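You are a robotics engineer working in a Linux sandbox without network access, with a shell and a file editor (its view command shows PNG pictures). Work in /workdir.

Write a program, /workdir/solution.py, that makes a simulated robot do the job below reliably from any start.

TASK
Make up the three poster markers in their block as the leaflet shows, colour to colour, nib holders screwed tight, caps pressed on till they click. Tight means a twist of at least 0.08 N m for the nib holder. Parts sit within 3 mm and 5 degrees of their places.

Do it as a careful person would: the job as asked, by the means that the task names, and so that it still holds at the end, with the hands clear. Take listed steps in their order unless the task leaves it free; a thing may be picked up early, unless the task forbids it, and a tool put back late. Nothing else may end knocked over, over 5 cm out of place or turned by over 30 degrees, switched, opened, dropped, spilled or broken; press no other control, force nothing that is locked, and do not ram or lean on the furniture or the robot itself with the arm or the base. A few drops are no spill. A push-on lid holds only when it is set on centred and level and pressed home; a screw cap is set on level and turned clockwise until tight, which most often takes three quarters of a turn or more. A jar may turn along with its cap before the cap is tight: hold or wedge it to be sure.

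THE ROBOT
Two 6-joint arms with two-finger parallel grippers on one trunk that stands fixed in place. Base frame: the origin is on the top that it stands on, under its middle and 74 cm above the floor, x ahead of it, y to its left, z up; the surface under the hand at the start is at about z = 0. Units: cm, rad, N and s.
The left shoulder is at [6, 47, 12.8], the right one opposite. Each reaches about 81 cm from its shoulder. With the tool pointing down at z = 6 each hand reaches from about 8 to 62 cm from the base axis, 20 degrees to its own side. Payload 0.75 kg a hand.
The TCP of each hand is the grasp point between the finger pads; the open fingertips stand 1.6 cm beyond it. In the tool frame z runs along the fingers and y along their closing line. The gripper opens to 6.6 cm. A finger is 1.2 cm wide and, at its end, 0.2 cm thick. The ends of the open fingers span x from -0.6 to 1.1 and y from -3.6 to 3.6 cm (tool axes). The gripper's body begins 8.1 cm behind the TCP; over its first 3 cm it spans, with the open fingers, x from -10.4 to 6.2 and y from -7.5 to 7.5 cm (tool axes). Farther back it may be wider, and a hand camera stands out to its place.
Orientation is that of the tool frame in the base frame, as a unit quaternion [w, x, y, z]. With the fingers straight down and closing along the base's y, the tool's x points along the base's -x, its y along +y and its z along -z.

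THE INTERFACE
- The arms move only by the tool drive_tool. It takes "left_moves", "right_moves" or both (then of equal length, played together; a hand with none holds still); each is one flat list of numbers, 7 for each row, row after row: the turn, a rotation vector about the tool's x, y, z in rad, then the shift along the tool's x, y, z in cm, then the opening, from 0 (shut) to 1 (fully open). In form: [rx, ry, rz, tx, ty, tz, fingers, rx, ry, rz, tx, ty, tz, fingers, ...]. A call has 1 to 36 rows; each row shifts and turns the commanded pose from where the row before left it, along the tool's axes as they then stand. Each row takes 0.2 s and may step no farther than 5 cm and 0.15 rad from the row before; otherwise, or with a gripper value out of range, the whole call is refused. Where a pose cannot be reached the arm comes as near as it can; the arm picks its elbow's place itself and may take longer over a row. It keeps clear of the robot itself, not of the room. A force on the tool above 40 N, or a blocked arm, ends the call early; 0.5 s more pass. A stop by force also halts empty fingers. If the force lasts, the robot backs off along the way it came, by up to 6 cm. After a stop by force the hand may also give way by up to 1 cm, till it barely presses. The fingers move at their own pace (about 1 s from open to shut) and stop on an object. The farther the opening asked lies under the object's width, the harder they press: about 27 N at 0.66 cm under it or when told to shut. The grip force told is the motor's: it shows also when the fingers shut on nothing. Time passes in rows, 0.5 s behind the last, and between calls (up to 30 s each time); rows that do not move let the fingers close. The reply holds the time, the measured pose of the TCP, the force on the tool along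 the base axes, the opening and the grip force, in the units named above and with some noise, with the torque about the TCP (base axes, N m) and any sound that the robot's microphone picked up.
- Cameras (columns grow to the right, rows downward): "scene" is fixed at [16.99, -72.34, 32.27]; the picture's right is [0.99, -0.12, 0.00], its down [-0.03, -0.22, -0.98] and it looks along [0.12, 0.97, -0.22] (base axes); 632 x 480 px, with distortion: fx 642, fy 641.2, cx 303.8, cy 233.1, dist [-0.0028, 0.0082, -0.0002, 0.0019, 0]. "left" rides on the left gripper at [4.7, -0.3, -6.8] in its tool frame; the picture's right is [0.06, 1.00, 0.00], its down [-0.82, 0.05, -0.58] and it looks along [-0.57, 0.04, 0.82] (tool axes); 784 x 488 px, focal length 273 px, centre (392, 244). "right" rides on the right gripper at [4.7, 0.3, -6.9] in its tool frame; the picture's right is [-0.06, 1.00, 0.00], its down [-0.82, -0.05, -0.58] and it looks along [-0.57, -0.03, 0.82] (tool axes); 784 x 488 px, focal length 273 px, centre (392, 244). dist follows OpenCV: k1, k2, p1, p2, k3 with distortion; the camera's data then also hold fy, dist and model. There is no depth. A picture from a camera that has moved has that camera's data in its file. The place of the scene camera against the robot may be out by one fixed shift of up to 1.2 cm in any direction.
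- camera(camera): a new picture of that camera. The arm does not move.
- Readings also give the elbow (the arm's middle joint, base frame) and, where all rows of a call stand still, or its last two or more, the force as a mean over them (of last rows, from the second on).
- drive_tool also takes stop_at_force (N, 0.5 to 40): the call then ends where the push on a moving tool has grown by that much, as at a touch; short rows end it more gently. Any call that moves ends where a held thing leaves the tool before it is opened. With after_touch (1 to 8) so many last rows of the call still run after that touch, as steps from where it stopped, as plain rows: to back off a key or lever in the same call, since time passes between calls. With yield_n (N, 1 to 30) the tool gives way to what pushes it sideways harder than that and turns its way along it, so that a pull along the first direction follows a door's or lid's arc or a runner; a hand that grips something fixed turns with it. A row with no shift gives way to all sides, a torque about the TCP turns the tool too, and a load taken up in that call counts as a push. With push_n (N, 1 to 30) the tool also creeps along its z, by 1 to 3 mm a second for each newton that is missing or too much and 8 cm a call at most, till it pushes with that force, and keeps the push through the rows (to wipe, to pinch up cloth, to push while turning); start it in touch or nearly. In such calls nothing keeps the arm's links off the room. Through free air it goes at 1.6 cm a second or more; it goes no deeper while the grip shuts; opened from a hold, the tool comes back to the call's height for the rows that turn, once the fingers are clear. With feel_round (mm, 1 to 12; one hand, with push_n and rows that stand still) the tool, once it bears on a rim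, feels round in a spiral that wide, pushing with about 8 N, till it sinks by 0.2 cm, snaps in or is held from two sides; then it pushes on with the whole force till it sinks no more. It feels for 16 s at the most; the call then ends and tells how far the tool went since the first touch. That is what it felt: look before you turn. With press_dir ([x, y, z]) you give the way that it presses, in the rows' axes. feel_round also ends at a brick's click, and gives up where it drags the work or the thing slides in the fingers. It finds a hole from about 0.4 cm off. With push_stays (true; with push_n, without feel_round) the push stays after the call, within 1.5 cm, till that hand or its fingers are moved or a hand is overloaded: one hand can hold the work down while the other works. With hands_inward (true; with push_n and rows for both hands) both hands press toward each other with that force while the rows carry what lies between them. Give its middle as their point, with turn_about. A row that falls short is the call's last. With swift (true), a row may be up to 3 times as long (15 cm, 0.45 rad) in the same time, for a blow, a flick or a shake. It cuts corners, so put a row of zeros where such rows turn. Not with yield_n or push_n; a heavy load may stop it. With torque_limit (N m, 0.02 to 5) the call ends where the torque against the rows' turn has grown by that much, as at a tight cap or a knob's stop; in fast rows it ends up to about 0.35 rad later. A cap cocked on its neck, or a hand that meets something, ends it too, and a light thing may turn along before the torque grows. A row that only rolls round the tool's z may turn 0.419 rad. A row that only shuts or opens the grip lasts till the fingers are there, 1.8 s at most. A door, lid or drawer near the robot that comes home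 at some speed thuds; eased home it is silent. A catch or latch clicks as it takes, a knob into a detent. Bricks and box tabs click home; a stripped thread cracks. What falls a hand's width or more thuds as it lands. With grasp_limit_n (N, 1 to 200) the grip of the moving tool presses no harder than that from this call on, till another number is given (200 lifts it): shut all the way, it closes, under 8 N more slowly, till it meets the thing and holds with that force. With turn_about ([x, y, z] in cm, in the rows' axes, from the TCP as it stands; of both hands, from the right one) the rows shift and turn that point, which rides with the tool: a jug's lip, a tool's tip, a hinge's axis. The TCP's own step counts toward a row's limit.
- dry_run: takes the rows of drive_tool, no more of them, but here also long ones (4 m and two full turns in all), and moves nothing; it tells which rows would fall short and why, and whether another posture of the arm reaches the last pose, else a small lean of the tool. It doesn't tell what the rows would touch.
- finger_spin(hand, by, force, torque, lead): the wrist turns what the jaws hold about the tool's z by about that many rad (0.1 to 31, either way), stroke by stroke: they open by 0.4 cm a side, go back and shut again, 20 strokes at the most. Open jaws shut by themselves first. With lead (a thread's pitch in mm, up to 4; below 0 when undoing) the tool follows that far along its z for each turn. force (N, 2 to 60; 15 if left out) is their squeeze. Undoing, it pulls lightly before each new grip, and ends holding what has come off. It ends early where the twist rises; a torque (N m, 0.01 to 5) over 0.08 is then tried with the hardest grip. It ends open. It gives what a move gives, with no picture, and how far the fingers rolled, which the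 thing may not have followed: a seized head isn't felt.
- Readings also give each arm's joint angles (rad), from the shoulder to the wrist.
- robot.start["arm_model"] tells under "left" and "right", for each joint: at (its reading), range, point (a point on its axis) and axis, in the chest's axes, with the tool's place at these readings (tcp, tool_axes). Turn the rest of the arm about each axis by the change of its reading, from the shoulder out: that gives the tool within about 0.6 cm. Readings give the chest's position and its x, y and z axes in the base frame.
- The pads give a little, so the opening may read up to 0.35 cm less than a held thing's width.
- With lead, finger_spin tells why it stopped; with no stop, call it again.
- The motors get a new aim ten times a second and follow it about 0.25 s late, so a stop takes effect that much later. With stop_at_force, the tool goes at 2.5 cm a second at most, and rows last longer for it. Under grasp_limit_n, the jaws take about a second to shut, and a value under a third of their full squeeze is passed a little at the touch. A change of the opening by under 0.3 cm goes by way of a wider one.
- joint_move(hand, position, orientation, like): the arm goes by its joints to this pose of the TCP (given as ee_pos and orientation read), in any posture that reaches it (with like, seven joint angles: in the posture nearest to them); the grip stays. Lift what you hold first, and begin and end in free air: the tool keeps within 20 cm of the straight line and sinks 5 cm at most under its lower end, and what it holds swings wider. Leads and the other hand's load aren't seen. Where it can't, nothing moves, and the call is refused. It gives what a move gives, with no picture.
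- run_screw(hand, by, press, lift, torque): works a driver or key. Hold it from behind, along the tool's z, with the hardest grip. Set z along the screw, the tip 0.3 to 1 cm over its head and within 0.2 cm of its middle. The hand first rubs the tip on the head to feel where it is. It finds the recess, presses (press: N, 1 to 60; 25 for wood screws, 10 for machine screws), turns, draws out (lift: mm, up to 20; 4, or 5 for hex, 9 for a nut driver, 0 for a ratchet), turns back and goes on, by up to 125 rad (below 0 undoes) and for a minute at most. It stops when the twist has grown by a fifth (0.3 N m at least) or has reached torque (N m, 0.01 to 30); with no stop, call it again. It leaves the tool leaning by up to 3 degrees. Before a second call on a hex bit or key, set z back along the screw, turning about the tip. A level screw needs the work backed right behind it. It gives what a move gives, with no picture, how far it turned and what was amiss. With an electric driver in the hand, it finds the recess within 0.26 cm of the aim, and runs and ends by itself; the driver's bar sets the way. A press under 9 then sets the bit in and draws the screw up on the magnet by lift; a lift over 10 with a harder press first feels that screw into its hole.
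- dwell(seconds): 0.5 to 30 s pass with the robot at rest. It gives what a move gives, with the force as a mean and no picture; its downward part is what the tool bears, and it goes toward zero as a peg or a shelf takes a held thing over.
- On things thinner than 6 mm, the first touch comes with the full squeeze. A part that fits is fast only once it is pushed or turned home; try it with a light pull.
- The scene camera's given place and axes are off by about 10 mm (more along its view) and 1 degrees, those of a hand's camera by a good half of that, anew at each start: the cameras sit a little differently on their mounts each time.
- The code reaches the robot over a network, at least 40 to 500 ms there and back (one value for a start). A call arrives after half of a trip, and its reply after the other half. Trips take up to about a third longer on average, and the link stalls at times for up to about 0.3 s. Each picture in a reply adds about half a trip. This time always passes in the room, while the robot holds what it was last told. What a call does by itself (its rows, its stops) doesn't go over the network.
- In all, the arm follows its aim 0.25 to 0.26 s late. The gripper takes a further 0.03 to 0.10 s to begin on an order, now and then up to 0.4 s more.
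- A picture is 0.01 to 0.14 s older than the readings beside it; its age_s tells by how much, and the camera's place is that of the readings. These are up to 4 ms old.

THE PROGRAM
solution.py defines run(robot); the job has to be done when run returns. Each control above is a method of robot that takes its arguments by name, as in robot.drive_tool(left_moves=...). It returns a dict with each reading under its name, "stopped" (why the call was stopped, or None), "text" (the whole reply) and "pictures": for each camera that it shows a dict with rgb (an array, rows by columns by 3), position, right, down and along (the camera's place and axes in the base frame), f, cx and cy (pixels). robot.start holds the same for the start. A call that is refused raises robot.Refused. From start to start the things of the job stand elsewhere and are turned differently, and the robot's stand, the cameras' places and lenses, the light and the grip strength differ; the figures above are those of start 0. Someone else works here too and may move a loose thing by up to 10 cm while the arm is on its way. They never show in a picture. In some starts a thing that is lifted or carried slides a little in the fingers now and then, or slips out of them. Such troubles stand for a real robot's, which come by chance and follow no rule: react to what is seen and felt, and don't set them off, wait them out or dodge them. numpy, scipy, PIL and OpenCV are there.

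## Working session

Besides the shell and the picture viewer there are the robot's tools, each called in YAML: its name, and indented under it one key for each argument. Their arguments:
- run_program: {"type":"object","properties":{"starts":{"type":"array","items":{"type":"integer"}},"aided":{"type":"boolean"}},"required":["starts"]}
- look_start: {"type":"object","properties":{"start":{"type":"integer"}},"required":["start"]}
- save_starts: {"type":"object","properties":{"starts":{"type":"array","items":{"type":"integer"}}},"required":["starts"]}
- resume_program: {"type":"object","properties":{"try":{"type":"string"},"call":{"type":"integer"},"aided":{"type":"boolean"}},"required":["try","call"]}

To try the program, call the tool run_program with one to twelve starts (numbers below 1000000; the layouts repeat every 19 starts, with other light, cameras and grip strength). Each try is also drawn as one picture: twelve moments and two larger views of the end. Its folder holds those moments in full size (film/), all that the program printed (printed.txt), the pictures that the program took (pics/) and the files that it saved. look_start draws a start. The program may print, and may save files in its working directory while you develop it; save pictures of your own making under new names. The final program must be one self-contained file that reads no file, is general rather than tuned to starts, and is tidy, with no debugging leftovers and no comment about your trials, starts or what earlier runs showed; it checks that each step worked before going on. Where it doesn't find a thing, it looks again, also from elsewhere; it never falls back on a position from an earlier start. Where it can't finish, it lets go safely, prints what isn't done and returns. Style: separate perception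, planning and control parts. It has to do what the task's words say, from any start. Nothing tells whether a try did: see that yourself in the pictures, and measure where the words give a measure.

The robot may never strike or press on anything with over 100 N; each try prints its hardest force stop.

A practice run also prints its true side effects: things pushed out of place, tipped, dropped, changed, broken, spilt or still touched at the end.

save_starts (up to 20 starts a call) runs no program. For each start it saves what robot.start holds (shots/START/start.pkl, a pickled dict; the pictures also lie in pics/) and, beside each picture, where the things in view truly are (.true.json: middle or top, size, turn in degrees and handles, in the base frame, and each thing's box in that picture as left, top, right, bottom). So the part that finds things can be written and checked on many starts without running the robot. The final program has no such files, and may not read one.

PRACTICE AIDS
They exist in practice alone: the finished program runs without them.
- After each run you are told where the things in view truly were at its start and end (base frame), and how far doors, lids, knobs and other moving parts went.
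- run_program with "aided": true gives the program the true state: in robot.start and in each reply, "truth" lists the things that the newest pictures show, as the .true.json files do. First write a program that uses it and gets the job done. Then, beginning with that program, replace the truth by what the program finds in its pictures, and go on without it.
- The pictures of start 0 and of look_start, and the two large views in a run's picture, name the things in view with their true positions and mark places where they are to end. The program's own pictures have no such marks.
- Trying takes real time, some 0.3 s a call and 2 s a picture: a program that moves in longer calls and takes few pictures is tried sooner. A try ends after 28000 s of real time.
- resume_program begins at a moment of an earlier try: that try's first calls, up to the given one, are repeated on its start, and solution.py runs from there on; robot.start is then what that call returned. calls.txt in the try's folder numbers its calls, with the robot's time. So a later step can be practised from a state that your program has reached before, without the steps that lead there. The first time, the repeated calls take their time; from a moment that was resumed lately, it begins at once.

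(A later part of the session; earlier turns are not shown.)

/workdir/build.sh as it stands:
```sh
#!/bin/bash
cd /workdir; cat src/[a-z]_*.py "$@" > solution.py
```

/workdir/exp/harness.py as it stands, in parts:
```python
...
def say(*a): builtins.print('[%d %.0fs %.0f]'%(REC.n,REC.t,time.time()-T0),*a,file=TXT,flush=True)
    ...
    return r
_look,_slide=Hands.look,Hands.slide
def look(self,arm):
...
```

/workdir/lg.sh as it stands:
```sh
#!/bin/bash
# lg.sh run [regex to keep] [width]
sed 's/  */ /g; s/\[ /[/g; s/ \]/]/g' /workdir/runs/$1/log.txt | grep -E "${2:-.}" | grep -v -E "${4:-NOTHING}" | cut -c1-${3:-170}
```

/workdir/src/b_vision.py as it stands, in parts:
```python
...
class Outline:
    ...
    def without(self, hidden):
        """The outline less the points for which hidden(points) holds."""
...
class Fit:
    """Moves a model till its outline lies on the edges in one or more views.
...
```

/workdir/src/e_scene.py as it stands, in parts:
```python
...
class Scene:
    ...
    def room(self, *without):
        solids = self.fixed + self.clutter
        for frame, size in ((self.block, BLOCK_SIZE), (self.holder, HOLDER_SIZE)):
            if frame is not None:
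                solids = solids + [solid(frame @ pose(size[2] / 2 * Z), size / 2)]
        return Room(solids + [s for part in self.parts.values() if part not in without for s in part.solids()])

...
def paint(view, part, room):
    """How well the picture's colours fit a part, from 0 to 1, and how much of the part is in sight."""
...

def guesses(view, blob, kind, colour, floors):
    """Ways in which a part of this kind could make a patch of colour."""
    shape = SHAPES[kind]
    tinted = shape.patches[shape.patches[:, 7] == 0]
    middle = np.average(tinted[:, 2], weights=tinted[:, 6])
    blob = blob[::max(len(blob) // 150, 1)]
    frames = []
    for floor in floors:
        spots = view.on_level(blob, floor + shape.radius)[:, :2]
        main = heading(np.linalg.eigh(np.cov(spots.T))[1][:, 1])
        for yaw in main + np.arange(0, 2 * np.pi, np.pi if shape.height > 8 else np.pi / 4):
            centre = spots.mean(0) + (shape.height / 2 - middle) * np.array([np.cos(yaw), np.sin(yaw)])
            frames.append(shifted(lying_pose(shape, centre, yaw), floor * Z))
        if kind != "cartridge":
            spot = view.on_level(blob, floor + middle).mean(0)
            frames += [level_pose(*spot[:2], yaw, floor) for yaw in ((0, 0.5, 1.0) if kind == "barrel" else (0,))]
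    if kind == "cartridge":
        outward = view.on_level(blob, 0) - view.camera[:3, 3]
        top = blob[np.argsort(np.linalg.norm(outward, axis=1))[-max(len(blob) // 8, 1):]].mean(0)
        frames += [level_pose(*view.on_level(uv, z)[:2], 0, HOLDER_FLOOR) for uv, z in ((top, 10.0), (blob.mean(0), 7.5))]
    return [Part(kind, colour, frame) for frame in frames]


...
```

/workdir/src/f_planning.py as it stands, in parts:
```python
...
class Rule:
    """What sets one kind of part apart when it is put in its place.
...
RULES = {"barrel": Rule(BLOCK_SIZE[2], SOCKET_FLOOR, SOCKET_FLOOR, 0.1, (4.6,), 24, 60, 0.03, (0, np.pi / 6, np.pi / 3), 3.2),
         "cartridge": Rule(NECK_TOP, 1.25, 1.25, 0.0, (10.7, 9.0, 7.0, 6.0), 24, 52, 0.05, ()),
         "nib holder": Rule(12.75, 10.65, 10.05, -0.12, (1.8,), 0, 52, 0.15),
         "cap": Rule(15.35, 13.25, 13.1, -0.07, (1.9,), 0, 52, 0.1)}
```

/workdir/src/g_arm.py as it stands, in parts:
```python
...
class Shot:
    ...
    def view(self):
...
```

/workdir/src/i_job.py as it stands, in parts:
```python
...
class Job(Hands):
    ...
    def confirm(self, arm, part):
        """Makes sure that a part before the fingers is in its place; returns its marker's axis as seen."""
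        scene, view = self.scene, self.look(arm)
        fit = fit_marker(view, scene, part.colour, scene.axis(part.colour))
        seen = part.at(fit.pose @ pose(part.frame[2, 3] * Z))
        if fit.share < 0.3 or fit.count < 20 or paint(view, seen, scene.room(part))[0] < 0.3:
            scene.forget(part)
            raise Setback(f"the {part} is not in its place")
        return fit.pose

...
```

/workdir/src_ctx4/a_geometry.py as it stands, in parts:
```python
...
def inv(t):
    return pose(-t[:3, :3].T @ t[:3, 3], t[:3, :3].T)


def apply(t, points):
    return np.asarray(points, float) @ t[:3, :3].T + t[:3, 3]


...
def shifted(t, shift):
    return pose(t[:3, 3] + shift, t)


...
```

```bash
cd /workdir; cat > /tmp/e1.py <<'E'
from exp.ed import *
sub('src/e_scene.py','''def guesses(''','''def presence(view, part, room):
    """How surely a part shows in its place, from 0 to 1; of a cartridge only the head sticks out."""
    if part.kind != "cartridge":
        return paint(view, part, room)[0]
    outline = part.shape.outline(apply(inv(part.frame), view.camera[:3, 3]), part.colour, "any")
    head = outline.without(lambda points: points[:, 2] < 10.1)
    return Fit([(view, view.hidden)], lambda x: shifted(part.frame, x), lambda eye, k: head, [0.1] * 3, (5, 3, 2)).share


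def guesses(''')
sub('src/i_job.py','paint(view, seen, scene.room(part))[0] < 0.3','presence(view, seen, scene.room(part)) < 0.55')
sub('exp/harness.py','_look,_slide=','''_pres=presence
def presence(view,part,room):
    r=_pres(view,part,room); say('  presence',part,'%.2f'%r); return r
_look,_slide=''')
E
./py /tmp/e1.py; for s in 77 78 84; do echo == $s; ./lg.sh 036_start$s 'PLAN|ENTERED|push|SCREWED|PRESS|<<' 130 'no row|nothing'; done | grep -v torque_limit | head -150
```

```text
== 77
[26 41s 80] PLAN green barrel [18.77 33.74 1.09] l52/4.6 cost 1.6 0s
[43 80s 121] PLAN green barrel [16.79 27.77 1.09] l60/4.6 cost 1.9 0s
[58 114s 160] << {'push_n': 6, 'feel_round': 4} the left tool went since the first touch: [-0.07, 0.07, -2.45] | stopped in row 4 
[58 114s 160] push 6 [32.41 1.81 6.34] [-1.5 1.4 1.]
[58 114s 160] ENTERED green barrel [0. -0. 0.81]
[63 119s 167] PLAN blue barrel [19.54 21.23 1.09] l60/4.6 cost 3.0 0s
[77 152s 203] << {'push_n': 6, 'feel_round': 4} the left tool went since the first touch: [-0.11, 0.11, -2.49] | stopped in row 4 
[77 152s 203] push 6 [32.67 8.72 6.19] [-2.3 2.4 1.4]
[77 152s 203] ENTERED blue barrel [-0. 0. 0.84]
[82 158s 211] PLAN red barrel [28.71 41.84 1.1] l52/4.6 cost 1.5 0s
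[97 196s 255] << {'push_n': 6, 'feel_round': 4} the left tool went since the first touch: [-0.03, 0.54, -2.15] | stopped in row 4 
[97 196s 255] push 6 [32.41 14.52 6.8] [0.5 0.1 0.4]
[97 196s 255] ENTERED red barrel [0. 0. 1.27]
[102 202s 265] PLAN red cartridge [37.91 -10.96 6.35] l35/9.0 cost 4.1 3s
[102 202s 267] PLAN blue cartridge [37.88 -15.46 6.35] r35/9.0 cost 1.4 1s
[117 236s 302] ENTERED blue cartridge [0.17 0.02 9.82]
[122 242s 313] PLAN red cartridge [37.91 -10.96 6.35] r45/7.0 cost 2.6 2s
[137 271s 344] ENTERED red cartridge [-0.05 0.07 10.22]
[142 277s 354] PLAN green cartridge [37.92 -6.48 6.35] l24/10.7 cost 0.2 1s
[158 307s 381] ENTERED green cartridge [-0.13 -0.02 10.2]
[263 553s 676] PLAN red nib holder [24.64 6.64 2.65] l0/1.8 cost 0.2 1s
[278 584s 710] ENTERED red nib holder [0.03 0.12 12.09]
[336 677s 832] SCREWED red nib holder 3.07
[336 677s 832] PLAN blue nib holder [16.02 -15.98 2.65] l24/1.8 cost 3.7 1s
[349 701s 859] ENTERED blue nib holder [-0.04 0.13 12.13]
[406 796s 978] SCREWED blue nib holder 3.07
[406 796s 978] PLAN green nib holder [52.69 -23.19 2.65] r12/1.8 cost 1.8 0s
[420 824s 1008] ENTERED green nib holder [0.06 -0.02 11.62]
[481 926s 1134] SCREWED green nib holder 3.07
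[481 926s 1135] PLAN red cap [22.86 10.98 1.6] l0/1.9 cost 0.1 1s
[495 951s 1164] ENTERED red cap [0.01 0.01 14.69]
[496 953s 1167] << {} heard: snap
[500 957s 1173] PLAN blue cap [22.23 -9.05 1.6] l0/1.9 cost 0.4 1s
[513 984s 1203] ENTERED blue cap [0.05 0.16 14.74]
[514 987s 1207] << {} heard: snap
[518 990s 1213] PLAN green cap [22.08 -17.45 1.6] r12/1.9 cost 1.3 0s
[533 1015s 1243] ENTERED green cap [-0.07 -0. 14.63]
[534 1018s 1246] << {} heard: snap
== 78
[26 46s 68] PLAN red barrel [18.37 28.75 1.09] l60/4.6 cost 1.8 0s
[42 98s 123] << {'push_n': 6, 'feel_round': 4} the left tool went since the first touch: [-0.38, 0.37, -1.93] | stopped in row 4 (
[42 98s 123] push 6 [32.91 -0.09 6.83] [-3.8 2. -0.9]
[42 98s 123] ENTERED red barrel [0. 0. 1.39]
[47 105s 132] PLAN blue barrel [37.19 21.73 1.08] l52/4.6 cost 1.6 0s
[60 134s 163] ENTERED blue barrel [-0.03 -0.02 2.66]
[65 141s 171] PLAN green barrel [40.13 29.02 1.09] l60/4.6 cost 1.7 0s
[77 169s 198] ENTERED green barrel [-0.03 0.08 2.73]
[82 176s 209] PLAN green cartridge [37.98 -13.7 6.35] r24/9.0 cost 0.8 2s
[96 208s 243] ENTERED green cartridge [-0.08 0.02 10.21]
[148 328s 390] PLAN blue cartridge [41.63 -22.11 6.35] r24/10.7 cost 0.2 1s
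[163 369s 424] ENTERED blue cartridge [-0.08 -0.04 10.03]
[168 377s 435] PLAN red cartridge [39.79 -17.91 6.35] r24/10.7 cost 0.2 1s
[182 402s 460] ENTERED red cartridge [-0.07 -0.15 10.24]
[339 812s 901] PLAN green nib holder [50.01 9.19 2.65] l0/1.8 cost 0.2 0s
[356 852s 939] ENTERED green nib holder [0.08 0.01 12.06]
[410 950s 1061] SCREWED green nib holder 3.05
[410 950s 1062] PLAN blue nib holder [28.4 -10.45 2.65] r12/1.8 cost 1.8 1s
[425 985s 1094] ENTERED blue nib holder [0.05 -0.22 12.06]
[484 1098s 1245] SCREWED blue nib holder 3.09
[484 1098s 1245] PLAN red nib holder [49.27 -11.86 2.65] r0/1.8 cost 0.4 0s
[502 1141s 1291] ENTERED red nib holder [-0.1 0.09 11.86]
[554 1237s 1426] SCREWED red nib holder 3.07
[554 1237s 1427] PLAN green cap [25.9 -16.96 1.6] r24/1.9 cost 2.6 1s
[569 1271s 1463] ENTERED green cap [-0.04 0.06 14.75]
[570 1273s 1467] << {} heard: snap
[574 1278s 1475] PLAN blue cap [12.04 -10.26 1.6] l0/1.9 cost 0.1 1s
[588 1312s 1512] ENTERED blue cap [0.1 0.06 14.42]
[589 1315s 1516] << {} heard: snap
[593 1319s 1522] PLAN red cap [48.8 -33.99 1.6] r12/1.9 cost 1.2 0s
[608 1348s 1555] ENTERED red cap [0.02 -0.02 14.8]
[609 1351s 1558] << {} heard: snap
== 84
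[26 45s 69] PLAN green barrel [33.9 26.37 1.09] l52/4.6 cost 1.5 0s
[42 94s 118] << {'push_n': 6, 'feel_round': 4} the left tool went since the first touch: [-0.11, 0.08, -2.51] | stopped in row 4 (
[42 94s 118] push 6 [45.58 8.6 6.27] [0.8 -0.3 0.5]
[42 94s 118] ENTERED green barrel [0. 0. 0.78]
[47 99s 125] PLAN blue barrel [35.58 17.51 1.08] l60/4.6 cost 2.3 0s
[63 134s 165] << {'push_n': 6, 'feel_round': 4} the left tool went since the first touch: [0.03, 0.04, -2.47] | stopped in row 4 (
[63 134s 165] push 6 [39.49 9.28 6.1] [-1.3 2. 2.4]
[63 134s 165] ENTERED blue barrel [0. -0. 0.76]
[68 139s 172] PLAN red barrel [19.5 31.57 1.1] l52/4.6 cost 1.6 0s
[81 166s 199] ENTERED red barrel [-0.1 0.04 2.67]
[86 172s 210] PLAN green cartridge [30.61 -13.75 6.35] l35/9.0 cost 1.3 2s
[99 197s 235] ENTERED green cartridge [-0.2 -0.05 10.35]
[151 311s 380] PLAN blue cartridge [34.69 -21.8 6.35] r35/7.0 cost 2.1 2s
[168 358s 418] ENTERED blue cartridge [-0.06 -0.11 9.93]
[173 365s 428] PLAN red cartridge [32.64 -17.86 6.35] r35/9.0 cost 1.4 1s
[187 388s 453] ENTERED red cartridge [0.02 0. 10.15]
[245 528s 616] PLAN green nib holder [45.13 -1.56 2.65] l12/1.8 cost 1.9 0s
[261 553s 644] ENTERED green nib holder [0.1 -0.07 11.97]
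[319 658s 781] SCREWED green nib holder 3.05
[319 658s 781] PLAN blue nib holder [18.15 21.27 2.65] l0/1.8 cost 0.0 0s
[333 683s 807] ENTERED blue nib holder [-0.09 0.06 12.18]
[401 794s 947] SCREWED blue nib holder 3.16
[401 794s 949] PLAN red nib holder [43.3 -11.72 2.65] r12/1.8 > l0/1.8 cost 3.0 2s
[417 826s 980] PLAN red nib holder [31.23 -1.48 2.65] l0/1.8 cost 0.0 1s
[432 857s 1013] ENTERED red nib holder [0. -0.04 12.16]
[489 952s 1135] SCREWED red nib holder 3.12
[489 952s 1136] PLAN green cap [22.64 0.28 1.6] l12/1.9 cost 1.2 1s
[503 978s 1163] ENTERED green cap [-0.01 -0.1 14.61]
[504 980s 1166] << {} heard: snap
[508 984s 1173] PLAN blue cap [16.39 -4.5 1.6] l0/1.9 cost 0.0 1s
[521 1006s 1200] ENTERED blue cap [0.1 -0.01 14.45]
[526 1012s 1209] PRESS blue cap
[533 1023s 1222] << {'push_n': 16} heard: snap
[533 1023s 1222] push 16 [39.5 8.4 17.97] [8.7 -8.8 21.1]
[534 1025s 1226] PLAN red cap [21.47 -13.47 1.6] l12/1.9 cost 1.4 0s
[550 1052s 1259] ENTERED red cap [0.01 -0.15 14.79]
[551 1054s 1263] << {} heard: snap
```

```bash
cd /workdir; R="036_start76 036_start77 036_start78 036_start82 036_start84 036_start87"; ./py exp/h1.py barrel $R 2>&1 | sed 's/x \[.*share/share/' | cut -c1-120 | grep -E 'off 0\.|mean|tilt.*[0-9]$' | grep -v 'off [1-9]'; for k in cartridge nib cap; do ./py exp/h1.py $k $R 2>&1 | tail -1; done; for s in 76 82 87; do echo == $s; ./lg.sh 036_start$s 'ENTERED.*barrel|went since' 130 | sed 's/<<.*touch//'; done
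```

```text
03676 37 red barrel share 0.93 n 61 tilt 0.3/0 rel [0.13 0.07 0.04] n 65 off 0.2
03676 55 blue barrel share 1.00 n 64 tilt 0.6/0 rel [ 0.01 -0.02 -0.01] n 42 off 0.1
03676 73 green barrel share 0.48 n 59 tilt 1.2/1
03676 93 green barrel share 0.88 n 62 tilt 0.8/0 rel [ 0.21  0.11 -0.07] n 36 off 0.1
03677 53 green barrel share 0.94 n 59 tilt 1.3/1 rel [ 0.08  0.02 -0.02] n 58 off 0.1
03677 73 blue barrel share 0.97 n 62 tilt 0.5/1 rel [ 0.1  -0.02  0.01] n 53 off 0.0
03677 92 red barrel share 0.95 n 61 tilt 0.6/0
03678 37 red barrel share 0.90 n 61 tilt 0.8/1 rel [ 0.01 -0.   -0.06] n 48 off 0.3
03678 57 blue barrel share 0.96 n 64 tilt 1.2/1 rel [ 0.12 -0.12  0.03] n 69 off 0.1
03678 75 green barrel share 0.88 n 60 tilt 1.0/1 rel [ 0.19 -0.04  0.01] n 32 off 0.4
03682 38 green barrel share 0.96 n 64 tilt 0.4/0 rel [0.14 0.01 0.02] n 79 off 0.1
03682 57 blue barrel share 0.91 n 59 tilt 0.4/0 rel [ 0.07 -0.08 -0.01] n 80 off 0.1
03682 75 red barrel share 0.96 n 64 tilt 0.9/1 rel [0.08 0.02 0.  ] n 26 off 0.1
03684 37 green barrel share 0.93 n 58 tilt 0.7/0 rel [0.03 0.12 0.05] n 88 off 0.3
03684 58 blue barrel share 0.97 n 62 tilt 0.5/0 rel [ 0.02  0.1  -0.02] n 60 off 0.1
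03684 78 red barrel share 0.97 n 63 tilt 0.6/1 rel [-0.04  0.1   0.1 ] n 55 off 0.1
03687 38 red barrel share 0.97 n 63 tilt 0.8/1 rel [ 0.06  0.01 -0.03] n 60 off 0.3
03687 55 blue barrel share 0.81 n 61 tilt 0.8/0
03687 73 blue barrel share 0.82 n 61 tilt 0.0/1 rel [ 0.1  -0.02 -0.03] n 87 off 0.3
03687 94 green barrel share 0.95 n 55 tilt 0.4/1 rel [0.07 0.02 0.11] n 44 off 0.3
mean [ 0.08  0.02 -0.  ] std [0.07 0.07 0.05] 35
mean [-0.06  0.03  0.09] std [0.1  0.08 0.13] 28
mean [-0.17 -0.    0.14] std [0.04 0.09 0.06] 18
mean [-0.08  0.01  0.03] std [0.05 0.07 0.06] 18
== 76
[40 86s 132] : [-0.13, 0.09, -2.51] | stopped in row 4 (
[40 86s 132] ENTERED red barrel [0. -0. 0.8]
[58 120s 174] : [0.03, -0.03, -2.44] | stopped in row 4 
[58 120s 174] ENTERED blue barrel [0. 0. 0.79]
[98 204s 269] : [0.05, 0.06, -2.39] | stopped in row 4 
[98 204s 269] ENTERED green barrel [-0. -0. 0.71]
== 82
[40 75s 112] ENTERED green barrel [-0.04 0.06 2.67]
[60 112s 156] ENTERED blue barrel [-0.02 -0. 2.6]
[80 155s 206] : [-0.22, -0.14, -2.56] | stopped in row 4
[80 155s 206] ENTERED red barrel [-0. 0. 0.82]
== 87
[41 89s 129] ENTERED red barrel [0.03 0.01 2.74]
[78 163s 213] : [0.04, 0.02, -2.43] | stopped in row 4 
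[78 163s 213] ENTERED blue barrel [-0. -0. 0.73]
[98 201s 254] ENTERED green barrel [0.04 0.01 2.86]
```

```bash
cd /workdir; cat > /tmp/e1.py <<'E'
from exp.ed import *
sub('src/f_planning.py','10.05, -0.12,','10.05, -0.15,')
sub('src/f_planning.py','1.25, 1.25, 0.0,','1.25, 1.25, -0.04,')
sub('src/f_planning.py','13.1, -0.07,','13.1, -0.08,')
E
./py /tmp/e1.py; ./build.sh exp/harness.py
```

```text
(no output)
```

run_program:
  starts: [83,85,88,89,90,91,92,93,94,80,86,106]
  aided: true

```text
start 83: the program ran to its end; ended at 923 s after 438 calls; force stops 0; side effects: none; picture: runs/037_start83/film.png
truly, at the start (base frame, cm): marker block middle [22.8, 8.2, 1.7], turned -83.0 degrees; marker barrel middle [20.0, 33.6, 1.1], turned -115.0 degrees; ink cartridge middle [33.1, -14.7, 6.4], turned -86.0 degrees; marker barrel middle [25.8, 22.0, 1.1], turned -84.0 degrees; ink cartridge middle [33.4, -19.2, 6.4], turned -86.0 degrees; marker barrel middle [32.5, 28.4, 1.1], turned -102.0 degrees; ink cartridge middle [32.7, -10.2, 6.4], turned -86.0 degrees; nib holder middle [7.0, 9.7, 2.7], turned -151.0 degrees; marker cap middle [36.0, 3.3, 1.6], turned -167.0 degrees; nib holder middle [23.2, -9.0, 2.7], turned -66.0 degrees; marker cap middle [26.3, -23.6, 1.6], turned 154.0 degrees; nib holder middle [40.2, -19.2, 2.7], turned -16.0 degrees; marker cap middle [35.3, -1.2, 1.6], turned -9.0 degrees; cartridge holder middle [33.1, -14.7, 2.0], turned -86.0 degrees; marker leaflet middle [51.9, 16.7, 13.3], turned -95.0 degrees; memo cube middle [31.0, -32.0, 2.5], turned -94.0 degrees
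truly, at the end (base frame, cm): marker block middle [22.7, 8.2, 1.7], turned -84.0 degrees; marker barrel middle [22.0, 14.4, 5.9], turned 96.0 degrees; marker barrel middle [22.7, 8.2, 5.9], turned 95.0 degrees; marker barrel middle [23.4, 2.0, 5.9], turned 96.0 degrees; nib holder middle [22.0, 14.4, 12.7], turned -137.0 degrees; marker cap middle [22.0, 14.4, 14.7], turned -163.0 degrees; nib holder middle [22.7, 8.2, 12.7], turned 89.0 degrees; marker cap middle [22.7, 8.2, 14.7], turned -100.0 degrees; nib holder middle [23.4, 2.0, 12.7], turned 33.0 degrees; marker cap middle [23.4, 2.0, 14.7], turned -19.0 degrees; memo cube middle [30.5, -41.5, 2.5], turned -96.0 degrees; memo cube middle [21.0, -41.0, 2.5], turned -85.0 degrees; memo cube middle [31.0, -32.0, 2.5], turned -94.0 degrees; memo cube middle [21.5, -31.5, 2.5], turned -87.0 degrees; divider middle [36.6, -56.0, 2.3], turned -90.0 degrees; display base middle [24.5, -60.0, 1.8], turned -90.0 degrees
All three markers are made up.

start 85: the program ran to its end; ended at 722 s after 419 calls; force stops 0; side effects: none; picture: runs/037_start85/film.png
truly, at the start (base frame, cm): marker block middle [26.9, 16.7, 1.7], turned -20.0 degrees; marker barrel middle [37.9, 40.1, 1.1], turned -98.0 degrees; ink cartridge middle [37.3, -2.2, 6.4], turned -98.0 degrees; marker barrel middle [27.6, 26.6, 1.1], turned -90.0 degrees; ink cartridge middle [36.7, -6.6, 6.4], turned -98.0 degrees; marker barrel middle [22.7, 33.7, 1.1], turned -61.0 degrees; ink cartridge middle [37.9, 2.3, 6.4], turned -98.0 degrees; nib holder middle [26.5, 6.2, 2.7], turned 2.0 degrees; marker cap middle [28.8, -0.4, 1.6], turned 136.0 degrees; nib holder middle [10.9, -8.0, 2.7], turned -159.0 degrees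; marker cap middle [18.5, 5.9, 1.6], turned 33.0 degrees; nib holder middle [37.0, 27.2, 2.7], turned 67.0 degrees; marker cap middle [17.9, -3.5, 1.6], turned 157.0 degrees; cartridge holder middle [37.3, -2.2, 2.0], turned -98.0 degrees; memo cube middle [26.5, -26.5, 2.5], turned -87.0 degrees; memo cube middle [36.0, -27.0, 2.5], turned -94.0 degrees
truly, at the end (base frame, cm): marker block middle [26.9, 16.7, 1.7], turned -20.0 degrees; marker barrel middle [21.0, 18.8, 5.9], turned -20.0 degrees; marker barrel middle [26.9, 16.7, 5.9], turned 159.0 degrees; marker barrel middle [32.7, 14.7, 5.9], turned 160.0 degrees; nib holder middle [21.0, 18.8, 12.7], turned 11.0 degrees; marker cap middle [21.0, 18.8, 14.7], turned 140.0 degrees; nib holder middle [26.9, 16.7, 12.7], turned -118.0 degrees; marker cap middle [26.9, 16.7, 14.7], turned 57.0 degrees; nib holder middle [32.7, 14.7, 12.7], turned 53.0 degrees; marker cap middle [32.7, 14.7, 14.7], turned -172.0 degrees; memo cube middle [26.0, -36.0, 2.5], turned -85.0 degrees; memo cube middle [35.5, -36.5, 2.5], turned -96.0 degrees; memo cube middle [26.5, -26.5, 2.5], turned -87.0 degrees; memo cube middle [36.0, -27.0, 2.5], turned -94.0 degrees; display base middle [29.5, -55.0, 1.8], turned -90.0 degrees; divider middle [41.6, -51.0, 2.3], turned -90.0 degrees
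Setback: the green barrel is not where it was.
All three markers are made up.

start 88: the program ran to its end; ended at 842 s after 453 calls; force stops 0; side effects: none; picture: runs/037_start88/film.png
truly, at the start (base frame, cm): marker block middle [19.4, -1.1, 1.7], turned 5.0 degrees; marker barrel middle [37.7, 30.1, 1.1], turned -107.0 degrees; ink cartridge middle [36.2, -23.0, 6.4], turned -87.0 degrees; marker barrel middle [21.4, 16.4, 1.1], turned -76.0 degrees; ink cartridge middle [36.5, -27.5, 6.4], turned -87.0 degrees; marker barrel middle [19.7, 24.7, 1.1], turned -105.0 degrees; ink cartridge middle [36.0, -18.5, 6.4], turned -87.0 degrees; nib holder middle [37.2, -3.8, 2.7], turned 131.0 degrees; marker cap middle [19.8, 7.6, 1.6], turned 42.0 degrees; nib holder middle [32.6, 8.8, 2.7], turned 124.0 degrees; marker cap middle [15.7, -13.9, 1.6], turned 58.0 degrees; nib holder middle [22.3, -17.8, 2.7], turned 61.0 degrees; marker cap middle [25.1, -12.3, 1.6], turned -57.0 degrees; marker leaflet middle [54.8, 3.5, 13.3], turned -101.0 degrees; cartridge holder middle [36.2, -23.0, 2.0], turned -87.0 degrees; memo cube middle [31.0, -37.0, 2.5], turned -94.0 degrees
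truly, at the end (base frame, cm): marker block middle [19.4, -0.9, 1.7], turned 2.0 degrees; marker barrel middle [13.2, -1.1, 5.9], turned 1.0 degrees; ink cartridge middle [13.2, -1.0, 7.0], turned -51.0 degrees; marker barrel middle [19.4, -0.9, 5.9], turned -178.0 degrees; marker barrel middle [25.6, -0.6, 5.9], turned -89.0 degrees; nib holder middle [13.2, -1.1, 12.7], turned 142.0 degrees; marker cap middle [13.2, -1.1, 14.7], turned -1.0 degrees; nib holder middle [19.4, -0.9, 12.7], turned 118.0 degrees; marker cap middle [19.4, -0.9, 14.7], turned 91.0 degrees; nib holder middle [25.6, -0.6, 12.7], turned 76.0 degrees; marker cap middle [25.6, -0.6, 14.7], turned -46.0 degrees; memo cube middle [31.0, -37.0, 2.5], turned -94.0 degrees; memo cube middle [30.5, -46.5, 2.5], turned -96.0 degrees; memo cube middle [21.5, -36.5, 2.5], turned -87.0 degrees; memo cube middle [21.0, -46.0, 2.5], turned -85.0 degrees; cartridge holder middle [36.3, -23.0, 2.0], turned -87.0 degrees
All three markers are made up.

start 89: the program ran to its end; ended at 848 s after 464 calls; force stops 0; side effects: none; picture: runs/037_start89/film.png
truly, at the start (base frame, cm): marker block middle [27.5, 6.9, 1.7], turned 164.0 degrees; marker barrel middle [14.6, 35.0, 1.1], turned -95.0 degrees; ink cartridge middle [26.3, -9.5, 6.4], turned -99.0 degrees; marker barrel middle [35.3, 25.4, 1.1], turned -119.0 degrees; ink cartridge middle [25.6, -14.0, 6.4], turned -99.0 degrees; marker barrel middle [20.0, 25.9, 1.1], turned -86.0 degrees; ink cartridge middle [27.1, -5.1, 6.4], turned -99.0 degrees; nib holder middle [12.8, -5.9, 2.7], turned 11.0 degrees; marker cap middle [10.0, 3.1, 1.6], turned -132.0 degrees; nib holder middle [45.7, -8.6, 2.7], turned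 -75.0 degrees; marker cap middle [18.8, -11.8, 1.6], turned -152.0 degrees; nib holder middle [44.8, -21.9, 2.7], turned -62.0 degrees; marker cap middle [10.1, -14.1, 1.6], turned -172.0 degrees; cartridge holder middle [26.3, -9.5, 2.0], turned -99.0 degrees; memo cube middle [31.0, -27.0, 2.5], turned -94.0 degrees; memo cube middle [21.5, -26.5, 2.5], turned -87.0 degrees
truly, at the end (base frame, cm): marker block middle [23.0, 15.2, 1.7], turned 168.0 degrees; marker barrel middle [29.1, 13.9, 5.9], turned 168.0 degrees; marker barrel middle [23.1, 15.1, 5.9], turned 168.0 degrees; marker barrel middle [17.0, 16.4, 5.9], turned -102.0 degrees; nib holder middle [29.1, 13.9, 12.7], turned 45.0 degrees; marker cap middle [29.1, 13.9, 14.7], turned 122.0 degrees; nib holder middle [23.1, 15.1, 12.7], turned -44.0 degrees; marker cap middle [23.1, 15.1, 14.7], turned -160.0 degrees; nib holder middle [17.0, 16.4, 12.7], turned -35.0 degrees; marker cap middle [17.0, 16.4, 14.7], turned -158.0 degrees; memo cube middle [30.5, -36.5, 2.5], turned -96.0 degrees; memo cube middle [21.0, -36.0, 2.5], turned -85.0 degrees; divider middle [36.6, -51.0, 2.3], turned -90.0 degrees; memo cube middle [31.0, -27.0, 2.5], turned -94.0 degrees; display base middle [24.5, -55.0, 1.8], turned -90.0 degrees; memo cube middle [21.5, -26.5, 2.5], turned -87.0 degrees
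Setback: the green barrel is not where it was.
Setback: the blue cap is not where it was.
All three markers are made up.

start 90: the program ran to its end; ended at 845 s after 488 calls; force stops 0; side effects: none; picture: runs/037_start90/film.png
truly, at the start (base frame, cm): marker block middle [28.6, 13.4, 1.7], turned 165.0 degrees; marker barrel middle [15.4, 31.7, 1.1], turned -103.0 degrees; ink cartridge middle [35.2, -12.4, 6.4], turned -100.0 degrees; marker barrel middle [29.7, 23.8, 1.1], turned -105.0 degrees; ink cartridge middle [34.5, -16.8, 6.4], turned -100.0 degrees; marker barrel middle [34.5, 31.9, 1.1], turned -126.0 degrees; ink cartridge middle [36.0, -8.0, 6.4], turned -100.0 degrees; nib holder middle [20.9, -2.3, 2.7], turned 111.0 degrees; marker cap middle [12.4, -18.8, 1.6], turned 61.0 degrees; nib holder middle [28.0, -2.4, 2.7], turned -21.0 degrees; marker cap middle [47.1, -12.3, 1.6], turned 0.0 degrees; nib holder middle [33.3, 2.7, 2.7], turned -136.0 degrees; marker cap middle [21.7, -14.7, 1.6], turned 42.0 degrees; marker leaflet middle [51.7, 16.0, 13.3], turned -92.0 degrees; cartridge holder middle [35.2, -12.4, 2.0], turned -100.0 degrees; memo cube middle [31.0, -27.0, 2.5], turned -94.0 degrees
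truly, at the end (base frame, cm): marker block middle [28.6, 13.5, 1.7], turned 165.0 degrees; marker barrel middle [34.6, 11.9, 5.9], turned 163.0 degrees; marker barrel middle [28.6, 13.5, 5.9], turned 164.0 degrees; marker barrel middle [22.6, 15.0, 5.9], turned -105.0 degrees; nib holder middle [34.6, 11.9, 12.7], turned 174.0 degrees; marker cap middle [34.6, 11.9, 14.7], turned 101.0 degrees; nib holder middle [28.6, 13.5, 12.7], turned -24.0 degrees; marker cap middle [28.6, 13.5, 14.7], turned -4.0 degrees; nib holder middle [22.6, 15.0, 12.7], turned -136.0 degrees; marker cap middle [22.6, 15.0, 14.7], turned 51.0 degrees; memo cube middle [30.5, -36.5, 2.5], turned -96.0 degrees; memo cube middle [21.0, -36.0, 2.5], turned -85.0 degrees; divider middle [36.6, -51.0, 2.3], turned -90.0 degrees; memo cube middle [31.0, -27.0, 2.5], turned -94.0 degrees; display base middle [24.5, -55.0, 1.8], turned -90.0 degrees; divider middle [36.6, -55.0, 2.3], turned -90.0 degrees
All three markers are made up.

start 91: the program ran to its end; ended at 1094 s after 524 calls; force stops 0; side effects: none; picture: runs/037_start91/film.png
truly, at the start (base frame, cm): marker block middle [27.9, 10.7, 1.7], turned -174.0 degrees; marker barrel middle [12.8, 22.7, 1.1], turned -92.0 degrees; ink cartridge middle [36.8, -17.0, 6.4], turned -90.0 degrees; marker barrel middle [31.1, 20.0, 1.1], turned -104.0 degrees; ink cartridge middle [36.8, -21.5, 6.4], turned -90.0 degrees; marker barrel middle [22.1, 30.0, 1.1], turned -110.0 degrees; ink cartridge middle [36.8, -12.5, 6.4], turned -90.0 degrees; nib holder middle [32.2, -4.0, 2.7], turned 128.0 degrees; marker cap middle [19.8, -5.3, 1.6], turned 13.0 degrees; nib holder middle [13.8, -12.1, 2.7], turned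 85.0 degrees; marker cap middle [39.5, -33.9, 1.6], turned -169.0 degrees; nib holder middle [38.1, 0.8, 2.7], turned -159.0 degrees; marker cap middle [28.9, -11.3, 1.6], turned -1.0 degrees; cartridge holder middle [36.8, -17.0, 2.0], turned -90.0 degrees; marker leaflet middle [53.9, -0.6, 13.3], turned -93.0 degrees; memo cube middle [31.0, -32.0, 2.5], turned -94.0 degrees
truly, at the end (base frame, cm): marker block middle [27.9, 10.7, 1.7], turned -174.0 degrees; marker barrel middle [34.1, 11.3, 5.9], turned -174.0 degrees; marker barrel middle [27.9, 10.7, 5.9], turned -86.0 degrees; marker barrel middle [21.8, 10.1, 5.9], turned -85.0 degrees; nib holder middle [34.1, 11.3, 12.7], turned 140.0 degrees; marker cap middle [34.1, 11.3, 14.7], turned 41.0 degrees; nib holder middle [27.9, 10.7, 12.7], turned 120.0 degrees; marker cap middle [27.9, 10.7, 14.7], turned 70.0 degrees; nib holder middle [21.8, 10.1, 12.7], turned -135.0 degrees; marker cap middle [21.8, 10.1, 14.7], turned -21.0 degrees; memo cube middle [30.5, -41.5, 2.5], turned -96.0 degrees; memo cube middle [31.0, -32.0, 2.5], turned -94.0 degrees; divider middle [36.6, -56.0, 2.3], turned -90.0 degrees; display base middle [24.5, -60.0, 1.8], turned -90.0 degrees; divider middle [36.6, -60.0, 2.3], turned -90.0 degrees; divider holder middle [36.5, -60.0, 0.8], turned -90.0 degrees
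All three markers are made up.

start 92: the program ran to its end; ended at 814 s after 444 calls; force stops 0; side effects: none; picture: runs/037_start92/film.png
truly, at the start (base frame, cm): marker block middle [14.4, 1.2, 1.7], turned -77.0 degrees; marker barrel middle [26.9, 31.7, 1.1], turned -92.0 degrees; ink cartridge middle [29.5, -13.4, 6.4], turned -88.0 degrees; marker barrel middle [28.2, 14.6, 1.1], turned -122.0 degrees; ink cartridge middle [29.6, -17.9, 6.4], turned -88.0 degrees; marker barrel middle [17.9, 24.1, 1.1], turned -68.0 degrees; ink cartridge middle [29.3, -8.9, 6.4], turned -88.0 degrees; nib holder middle [33.4, -28.1, 2.7], turned 121.0 degrees; marker cap middle [34.7, 4.2, 1.6], turned -175.0 degrees; nib holder middle [30.0, 4.4, 2.7], turned -121.0 degrees; marker cap middle [38.2, -0.4, 1.6], turned 49.0 degrees; nib holder middle [15.9, -28.9, 2.7], turned 69.0 degrees; marker cap middle [36.6, -15.0, 1.6], turned 40.0 degrees; cartridge holder middle [29.5, -13.4, 2.0], turned -88.0 degrees; marker leaflet middle [55.1, -7.2, 13.3], turned -99.0 degrees; memo cube middle [31.0, -37.0, 2.5], turned -94.0 degrees
truly, at the end (base frame, cm): marker block middle [14.4, 1.2, 1.7], turned -77.0 degrees; marker barrel middle [13.0, 7.3, 5.9], turned 101.0 degrees; marker barrel middle [14.4, 1.2, 5.9], turned 103.0 degrees; marker barrel middle [15.7, -4.8, 5.9], turned -167.0 degrees; nib holder middle [13.0, 7.3, 12.7], turned -39.0 degrees; marker cap middle [13.0, 7.3, 14.7], turned 164.0 degrees; nib holder middle [14.4, 1.2, 12.7], turned -169.0 degrees; marker cap middle [14.4, 1.2, 14.7], turned 64.0 degrees; nib holder middle [15.7, -4.8, 12.7], turned 48.0 degrees; marker cap middle [15.7, -4.8, 14.7],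 turned 94.0 degrees; memo cube middle [31.0, -37.0, 2.5], turned -94.0 degrees; memo cube middle [30.5, -46.5, 2.5], turned -96.0 degrees; memo cube middle [21.5, -36.5, 2.5], turned -87.0 degrees; memo cube middle [21.0, -46.0, 2.5], turned -85.0 degrees; divider middle [36.6, -61.0, 2.3], turned -90.0 degrees; display base middle [24.5, -65.0, 1.8], turned -90.0 degrees
All three markers are made up.

start 93: the program ran to its end; ended at 801 s after 453 calls; force stops 0; side effects: none; picture: runs/037_start93/film.png
truly, at the start (base frame, cm): marker block middle [33.5, 3.1, 1.7], turned 82.0 degrees; marker barrel middle [36.0, 34.4, 1.1], turned -110.0 degrees; ink cartridge middle [40.3, -19.4, 6.4], turned -84.0 degrees; marker barrel middle [27.4, 21.9, 1.1], turned -105.0 degrees; ink cartridge middle [40.7, -23.9, 6.4], turned -84.0 degrees; marker barrel middle [22.1, 30.4, 1.1], turned -100.0 degrees; ink cartridge middle [39.8, -14.9, 6.4], turned -84.0 degrees; nib holder middle [18.2, -0.2, 2.7], turned -128.0 degrees; marker cap middle [23.0, -7.0, 1.6], turned 132.0 degrees; nib holder middle [45.2, 15.8, 2.7], turned 30.0 degrees; marker cap middle [7.2, -10.2, 1.6], turned 87.0 degrees; nib holder middle [47.6, -13.5, 2.7], turned -108.0 degrees; marker cap middle [12.3, -15.1, 1.6], turned 118.0 degrees; cartridge holder middle [40.3, -19.4, 2.0], turned -84.0 degrees; memo cube middle [36.0, -32.0, 2.5], turned -94.0 degrees; memo cube middle [26.5, -31.5, 2.5], turned -87.0 degrees
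truly, at the end (base frame, cm): marker block middle [33.5, 3.1, 1.7], turned 82.0 degrees; marker barrel middle [32.7, -3.1, 5.9], turned -99.0 degrees; marker barrel middle [33.5, 3.1, 5.9], turned -99.0 degrees; marker barrel middle [34.3, 9.2, 5.9], turned -98.0 degrees; nib holder middle [32.7, -3.1, 12.7], turned -150.0 degrees; marker cap middle [32.7, -3.1, 14.7], turned 111.0 degrees; nib holder middle [33.5, 3.1, 12.7], turned 18.0 degrees; marker cap middle [33.5, 3.1, 14.7], turned 114.0 degrees; nib holder middle [34.3, 9.2, 12.7], turned -40.0 degrees; marker cap middle [34.3, 9.2, 14.7], turned 153.0 degrees; memo cube middle [26.0, -41.0, 2.5], turned -85.0 degrees; memo cube middle [35.5, -41.5, 2.5], turned -96.0 degrees; memo cube middle [26.5, -31.5, 2.5], turned -87.0 degrees; memo cube middle [36.0, -32.0, 2.5], turned -94.0 degrees; display base middle [29.5, -60.0, 1.8], turned -90.0 degrees; divider middle [41.6, -56.0, 2.3], turned -90.0 degrees
All three markers are made up.

start 94: the program ran to its end; ended at 931 s after 459 calls; force stops 0; side effects: none; picture: runs/037_start94/film.png
truly, at the start (base frame, cm): marker block middle [12.5, -22.2, 1.7], turned -65.0 degrees; marker barrel middle [17.7, 17.8, 1.1], turned -69.0 degrees; ink cartridge middle [37.7, -21.9, 6.4], turned -100.0 degrees; marker barrel middle [18.4, 7.9, 1.1], turned -80.0 degrees; ink cartridge middle [36.9, -26.3, 6.4], turned -100.0 degrees; marker barrel middle [34.0, 17.6, 1.1], turned -99.0 degrees; ink cartridge middle [38.5, -17.5, 6.4], turned -100.0 degrees; nib holder middle [42.9, -0.4, 2.7], turned -123.0 degrees; marker cap middle [33.3, -7.3, 1.6], turned 136.0 degrees; nib holder middle [32.1, 5.0, 2.7], turned -73.0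 degrees; marker cap middle [26.3, -14.9, 1.6], turned -116.0 degrees; nib holder middle [25.4, -1.5, 2.7], turned -19.0 degrees; marker cap middle [27.4, -9.2, 1.6], turned -50.0 degrees; memo cube middle [36.0, -42.0, 2.5], turned -94.0 degrees; memo cube middle [35.5, -51.5, 2.5], turned -96.0 degrees; memo cube middle [26.5, -41.5, 2.5], turned -87.0 degrees
truly, at the end (base frame, cm): marker block middle [12.6, -22.3, 1.7], turned -66.0 degrees; marker barrel middle [10.1, -16.6, 5.9], turned -67.0 degrees; ink cartridge middle [10.1, -16.6, 7.0], turned -61.0 degrees; marker barrel middle [12.6, -22.3, 5.9], turned -157.0 degrees; ink cartridge middle [12.6, -22.4, 7.0], turned -61.0 degrees; marker barrel middle [15.1, -28.0, 5.9], turned -157.0 degrees; nib holder middle [10.1, -16.6, 12.7], turned -79.0 degrees; marker cap middle [10.1, -16.6, 14.7], turned -130.0 degrees; nib holder middle [12.6, -22.3, 12.7], turned 133.0 degrees; marker cap middle [12.6, -22.3, 14.7], turned -111.0 degrees; nib holder middle [15.1, -28.0, 12.7], turned -35.0 degrees; marker cap middle [15.1, -28.0, 14.7], turned -35.0 degrees; memo cube middle [26.5, -41.5, 2.5], turned -87.0 degrees; memo cube middle [36.0, -42.0, 2.5], turned -94.0 degrees; memo cube middle [26.0, -51.0, 2.5], turned -85.0 degrees; memo cube middle [35.5, -51.5, 2.5], turned -96.0 degrees
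Setback: the red cap is not where it was.
All three markers are made up.

start 80: the program ran to its end; ended at 796 s after 467 calls; force stops 0; side effects: none; picture: runs/037_start80/film.png
truly, at the start (base frame, cm): marker block middle [26.7, -7.9, 1.7], turned -71.0 degrees; marker barrel middle [37.8, 34.5, 1.1], turned -73.0 degrees; ink cartridge middle [39.9, -18.0, 6.4], turned -99.0 degrees; marker barrel middle [34.2, 11.0, 1.1], turned -55.0 degrees; ink cartridge middle [39.2, -22.5, 6.4], turned -99.0 degrees; marker barrel middle [19.5, 14.3, 1.1], turned -63.0 degrees; ink cartridge middle [40.6, -13.6, 6.4], turned -99.0 degrees; nib holder middle [20.4, 7.2, 2.7], turned 99.0 degrees; marker cap middle [47.8, -21.2, 1.6], turned 86.0 degrees; nib holder middle [35.3, 17.9, 2.7], turned 9.0 degrees; marker cap middle [46.7, -6.9, 1.6], turned 52.0 degrees; nib holder middle [39.8, 3.9, 2.7], turned 59.0 degrees; marker cap middle [9.2, -16.1, 1.6], turned 25.0 degrees; cartridge holder middle [39.9, -18.0, 2.0], turned -99.0 degrees; memo cube middle [36.0, -32.0, 2.5], turned -94.0 degrees; memo cube middle [26.5, -31.5, 2.5], turned -87.0 degrees
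truly, at the end (base frame, cm): marker block middle [27.0, -7.8, 1.7], turned -73.0 degrees; marker barrel middle [25.2, -1.9, 5.9], turned 107.0 degrees; marker barrel middle [27.0, -7.8, 5.9], turned -74.0 degrees; marker barrel middle [28.9, -13.8, 5.9], turned 17.0 degrees; nib holder middle [25.2, -1.9, 12.7], turned 88.0 degrees; marker cap middle [25.2, -1.9, 14.7], turned 115.0 degrees; nib holder middle [27.0, -7.8, 12.7], turned -63.0 degrees; marker cap middle [27.0, -7.8, 14.7], turned -8.0 degrees; nib holder middle [28.9, -13.8, 12.7], turned 49.0 degrees; marker cap middle [28.9, -13.8, 14.7], turned -30.0 degrees; memo cube middle [26.0, -41.0, 2.5], turned -85.0 degrees; memo cube middle [35.5, -41.5, 2.5], turned -96.0 degrees; memo cube middle [26.5, -31.5, 2.5], turned -87.0 degrees; memo cube middle [36.0, -32.0, 2.5], turned -94.0 degrees; display base middle [29.5, -60.0, 1.8], turned -90.0 degrees; divider middle [41.6, -56.0, 2.3], turned -90.0 degrees
Setback: the green cap is not where it was.
All three markers are made up.

start 86: the program ran to its end; ended at 974 s after 471 calls; force stops 0; side effects: none; picture: runs/037_start86/film.png
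truly, at the start (base frame, cm): marker block middle [13.8, 1.5, 1.7], turned 92.0 degrees; marker barrel middle [26.2, 30.2, 1.1], turned -88.0 degrees; ink cartridge middle [31.1, -22.6, 6.4], turned -94.0 degrees; marker barrel middle [28.2, 10.6, 1.1], turned -95.0 degrees; ink cartridge middle [30.8, -27.1, 6.4], turned -94.0 degrees; marker barrel middle [32.8, 23.6, 1.1], turned -88.0 degrees; ink cartridge middle [31.4, -18.1, 6.4], turned -94.0 degrees; nib holder middle [32.9, 0.3, 2.7], turned 118.0 degrees; marker cap middle [23.6, -2.2, 1.6], turned -155.0 degrees; nib holder middle [39.3, 2.1, 2.7], turned -15.0 degrees; marker cap middle [19.9, -30.5, 1.6], turned -167.0 degrees; nib holder middle [21.9, -22.6, 2.7], turned 135.0 degrees; marker cap middle [12.4, -34.2, 1.6], turned 60.0 degrees; marker leaflet middle [56.9, 3.5, 13.3], turned -93.0 degrees; memo cube middle [31.0, -37.0, 2.5], turned -94.0 degrees; memo cube middle [30.5, -46.5, 2.5], turned -96.0 degrees
truly, at the end (base frame, cm): marker block middle [13.8, 1.5, 1.7], turned 92.0 degrees; marker barrel middle [14.0, -4.7, 5.9], turned 90.0 degrees; marker barrel middle [13.8, 1.5, 5.9], turned 91.0 degrees; marker barrel middle [13.6, 7.7, 5.9], turned 92.0 degrees; nib holder middle [14.0, -4.7, 12.7], turned 142.0 degrees; marker cap middle [14.0, -4.7, 14.7], turned -124.0 degrees; nib holder middle [13.8, 1.5, 12.7], turned -34.0 degrees; marker cap middle [13.8, 1.5, 14.7], turned -2.0 degrees; nib holder middle [13.6, 7.7, 12.7], turned 152.0 degrees; marker cap middle [13.6, 7.7, 14.9], turned -165.0 degrees; memo cube middle [31.0, -37.0, 2.5], turned -94.0 degrees; memo cube middle [30.5, -46.5, 2.5], turned -96.0 degrees; memo cube middle [21.5, -36.5, 2.5], turned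 -87.0 degrees; memo cube middle [21.0, -46.0, 2.5], turned -85.0 degrees; cartridge holder middle [30.9, -22.7, 2.0], turned -94.0 degrees; divider middle [36.6, -61.0, 2.3], turned -90.0 degrees
Setback: the blue barrel is not where it was.
Setback: the fingers did not close on the green cap.
All three markers are made up.

start 106: the program ran to its end; ended at 1096 s after 539 calls; force stops 0; side effects: none; picture: runs/037_start106/film.png
truly, at the start (base frame, cm): marker block middle [12.0, 13.0, 1.7], turned 178.0 degrees; marker barrel middle [29.3, 33.5, 1.1], turned -74.0 degrees; ink cartridge middle [35.0, -15.6, 6.4], turned -118.0 degrees; marker barrel middle [35.3, 23.4, 1.1], turned -90.0 degrees; ink cartridge middle [32.9, -19.6, 6.4], turned -118.0 degrees; marker barrel middle [14.4, 29.0, 1.1], turned -114.0 degrees; ink cartridge middle [37.1, -11.6, 6.4], turned -118.0 degrees; nib holder middle [24.1, -11.9, 2.7], turned -10.0 degrees; marker cap middle [18.6, 22.0, 1.6], turned 91.0 degrees; nib holder middle [24.5, 1.4, 2.7], turned -116.0 degrees; marker cap middle [42.9, -28.1, 1.6], turned 48.0 degrees; nib holder middle [17.6, 3.6, 2.7], turned 34.0 degrees; marker cap middle [40.6, 1.8, 1.6], turned -6.0 degrees; cartridge holder middle [35.0, -15.6, 2.0], turned -118.0 degrees; marker leaflet middle [57.7, 0.2, 13.3], turned -89.0 degrees; memo cube middle [31.0, -32.0, 2.5], turned -94.0 degrees
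truly, at the end (base frame, cm): marker block middle [11.9, 13.2, 1.7], turned 176.0 degrees; marker barrel middle [18.1, 12.7, 5.9], turned 86.0 degrees; marker barrel middle [11.9, 13.2, 5.9], turned 176.0 degrees; marker barrel middle [5.8, 13.7, 5.9], turned -95.0 degrees; nib holder middle [18.1, 12.7, 12.7], turned -15.0 degrees; marker cap middle [18.1, 12.7, 14.7], turned 73.0 degrees; nib holder middle [11.9, 13.2, 12.7], turned -122.0 degrees; marker cap middle [11.9, 13.2, 14.7], turned 120.0 degrees; nib holder middle [5.8, 13.7, 12.7], turned 12.0 degrees; marker cap middle [5.8, 13.7, 14.7], turned -45.0 degrees; memo cube middle [30.5, -41.5, 2.5], turned -96.0 degrees; memo cube middle [21.0, -41.0, 2.5], turned -85.0 degrees; memo cube middle [31.0, -32.0, 2.5], turned -94.0 degrees; memo cube middle [21.5, -31.5, 2.5], turned -87.0 degrees; divider middle [36.6, -56.0, 2.3], turned -90.0 degrees; display base middle [24.5, -60.0, 1.8], turned -90.0 degrees
Setback: the red barrel is not where it was.
Setback: the blue cap is stuck.
Setback: the right arm has no free way.
All three markers are made up.
```

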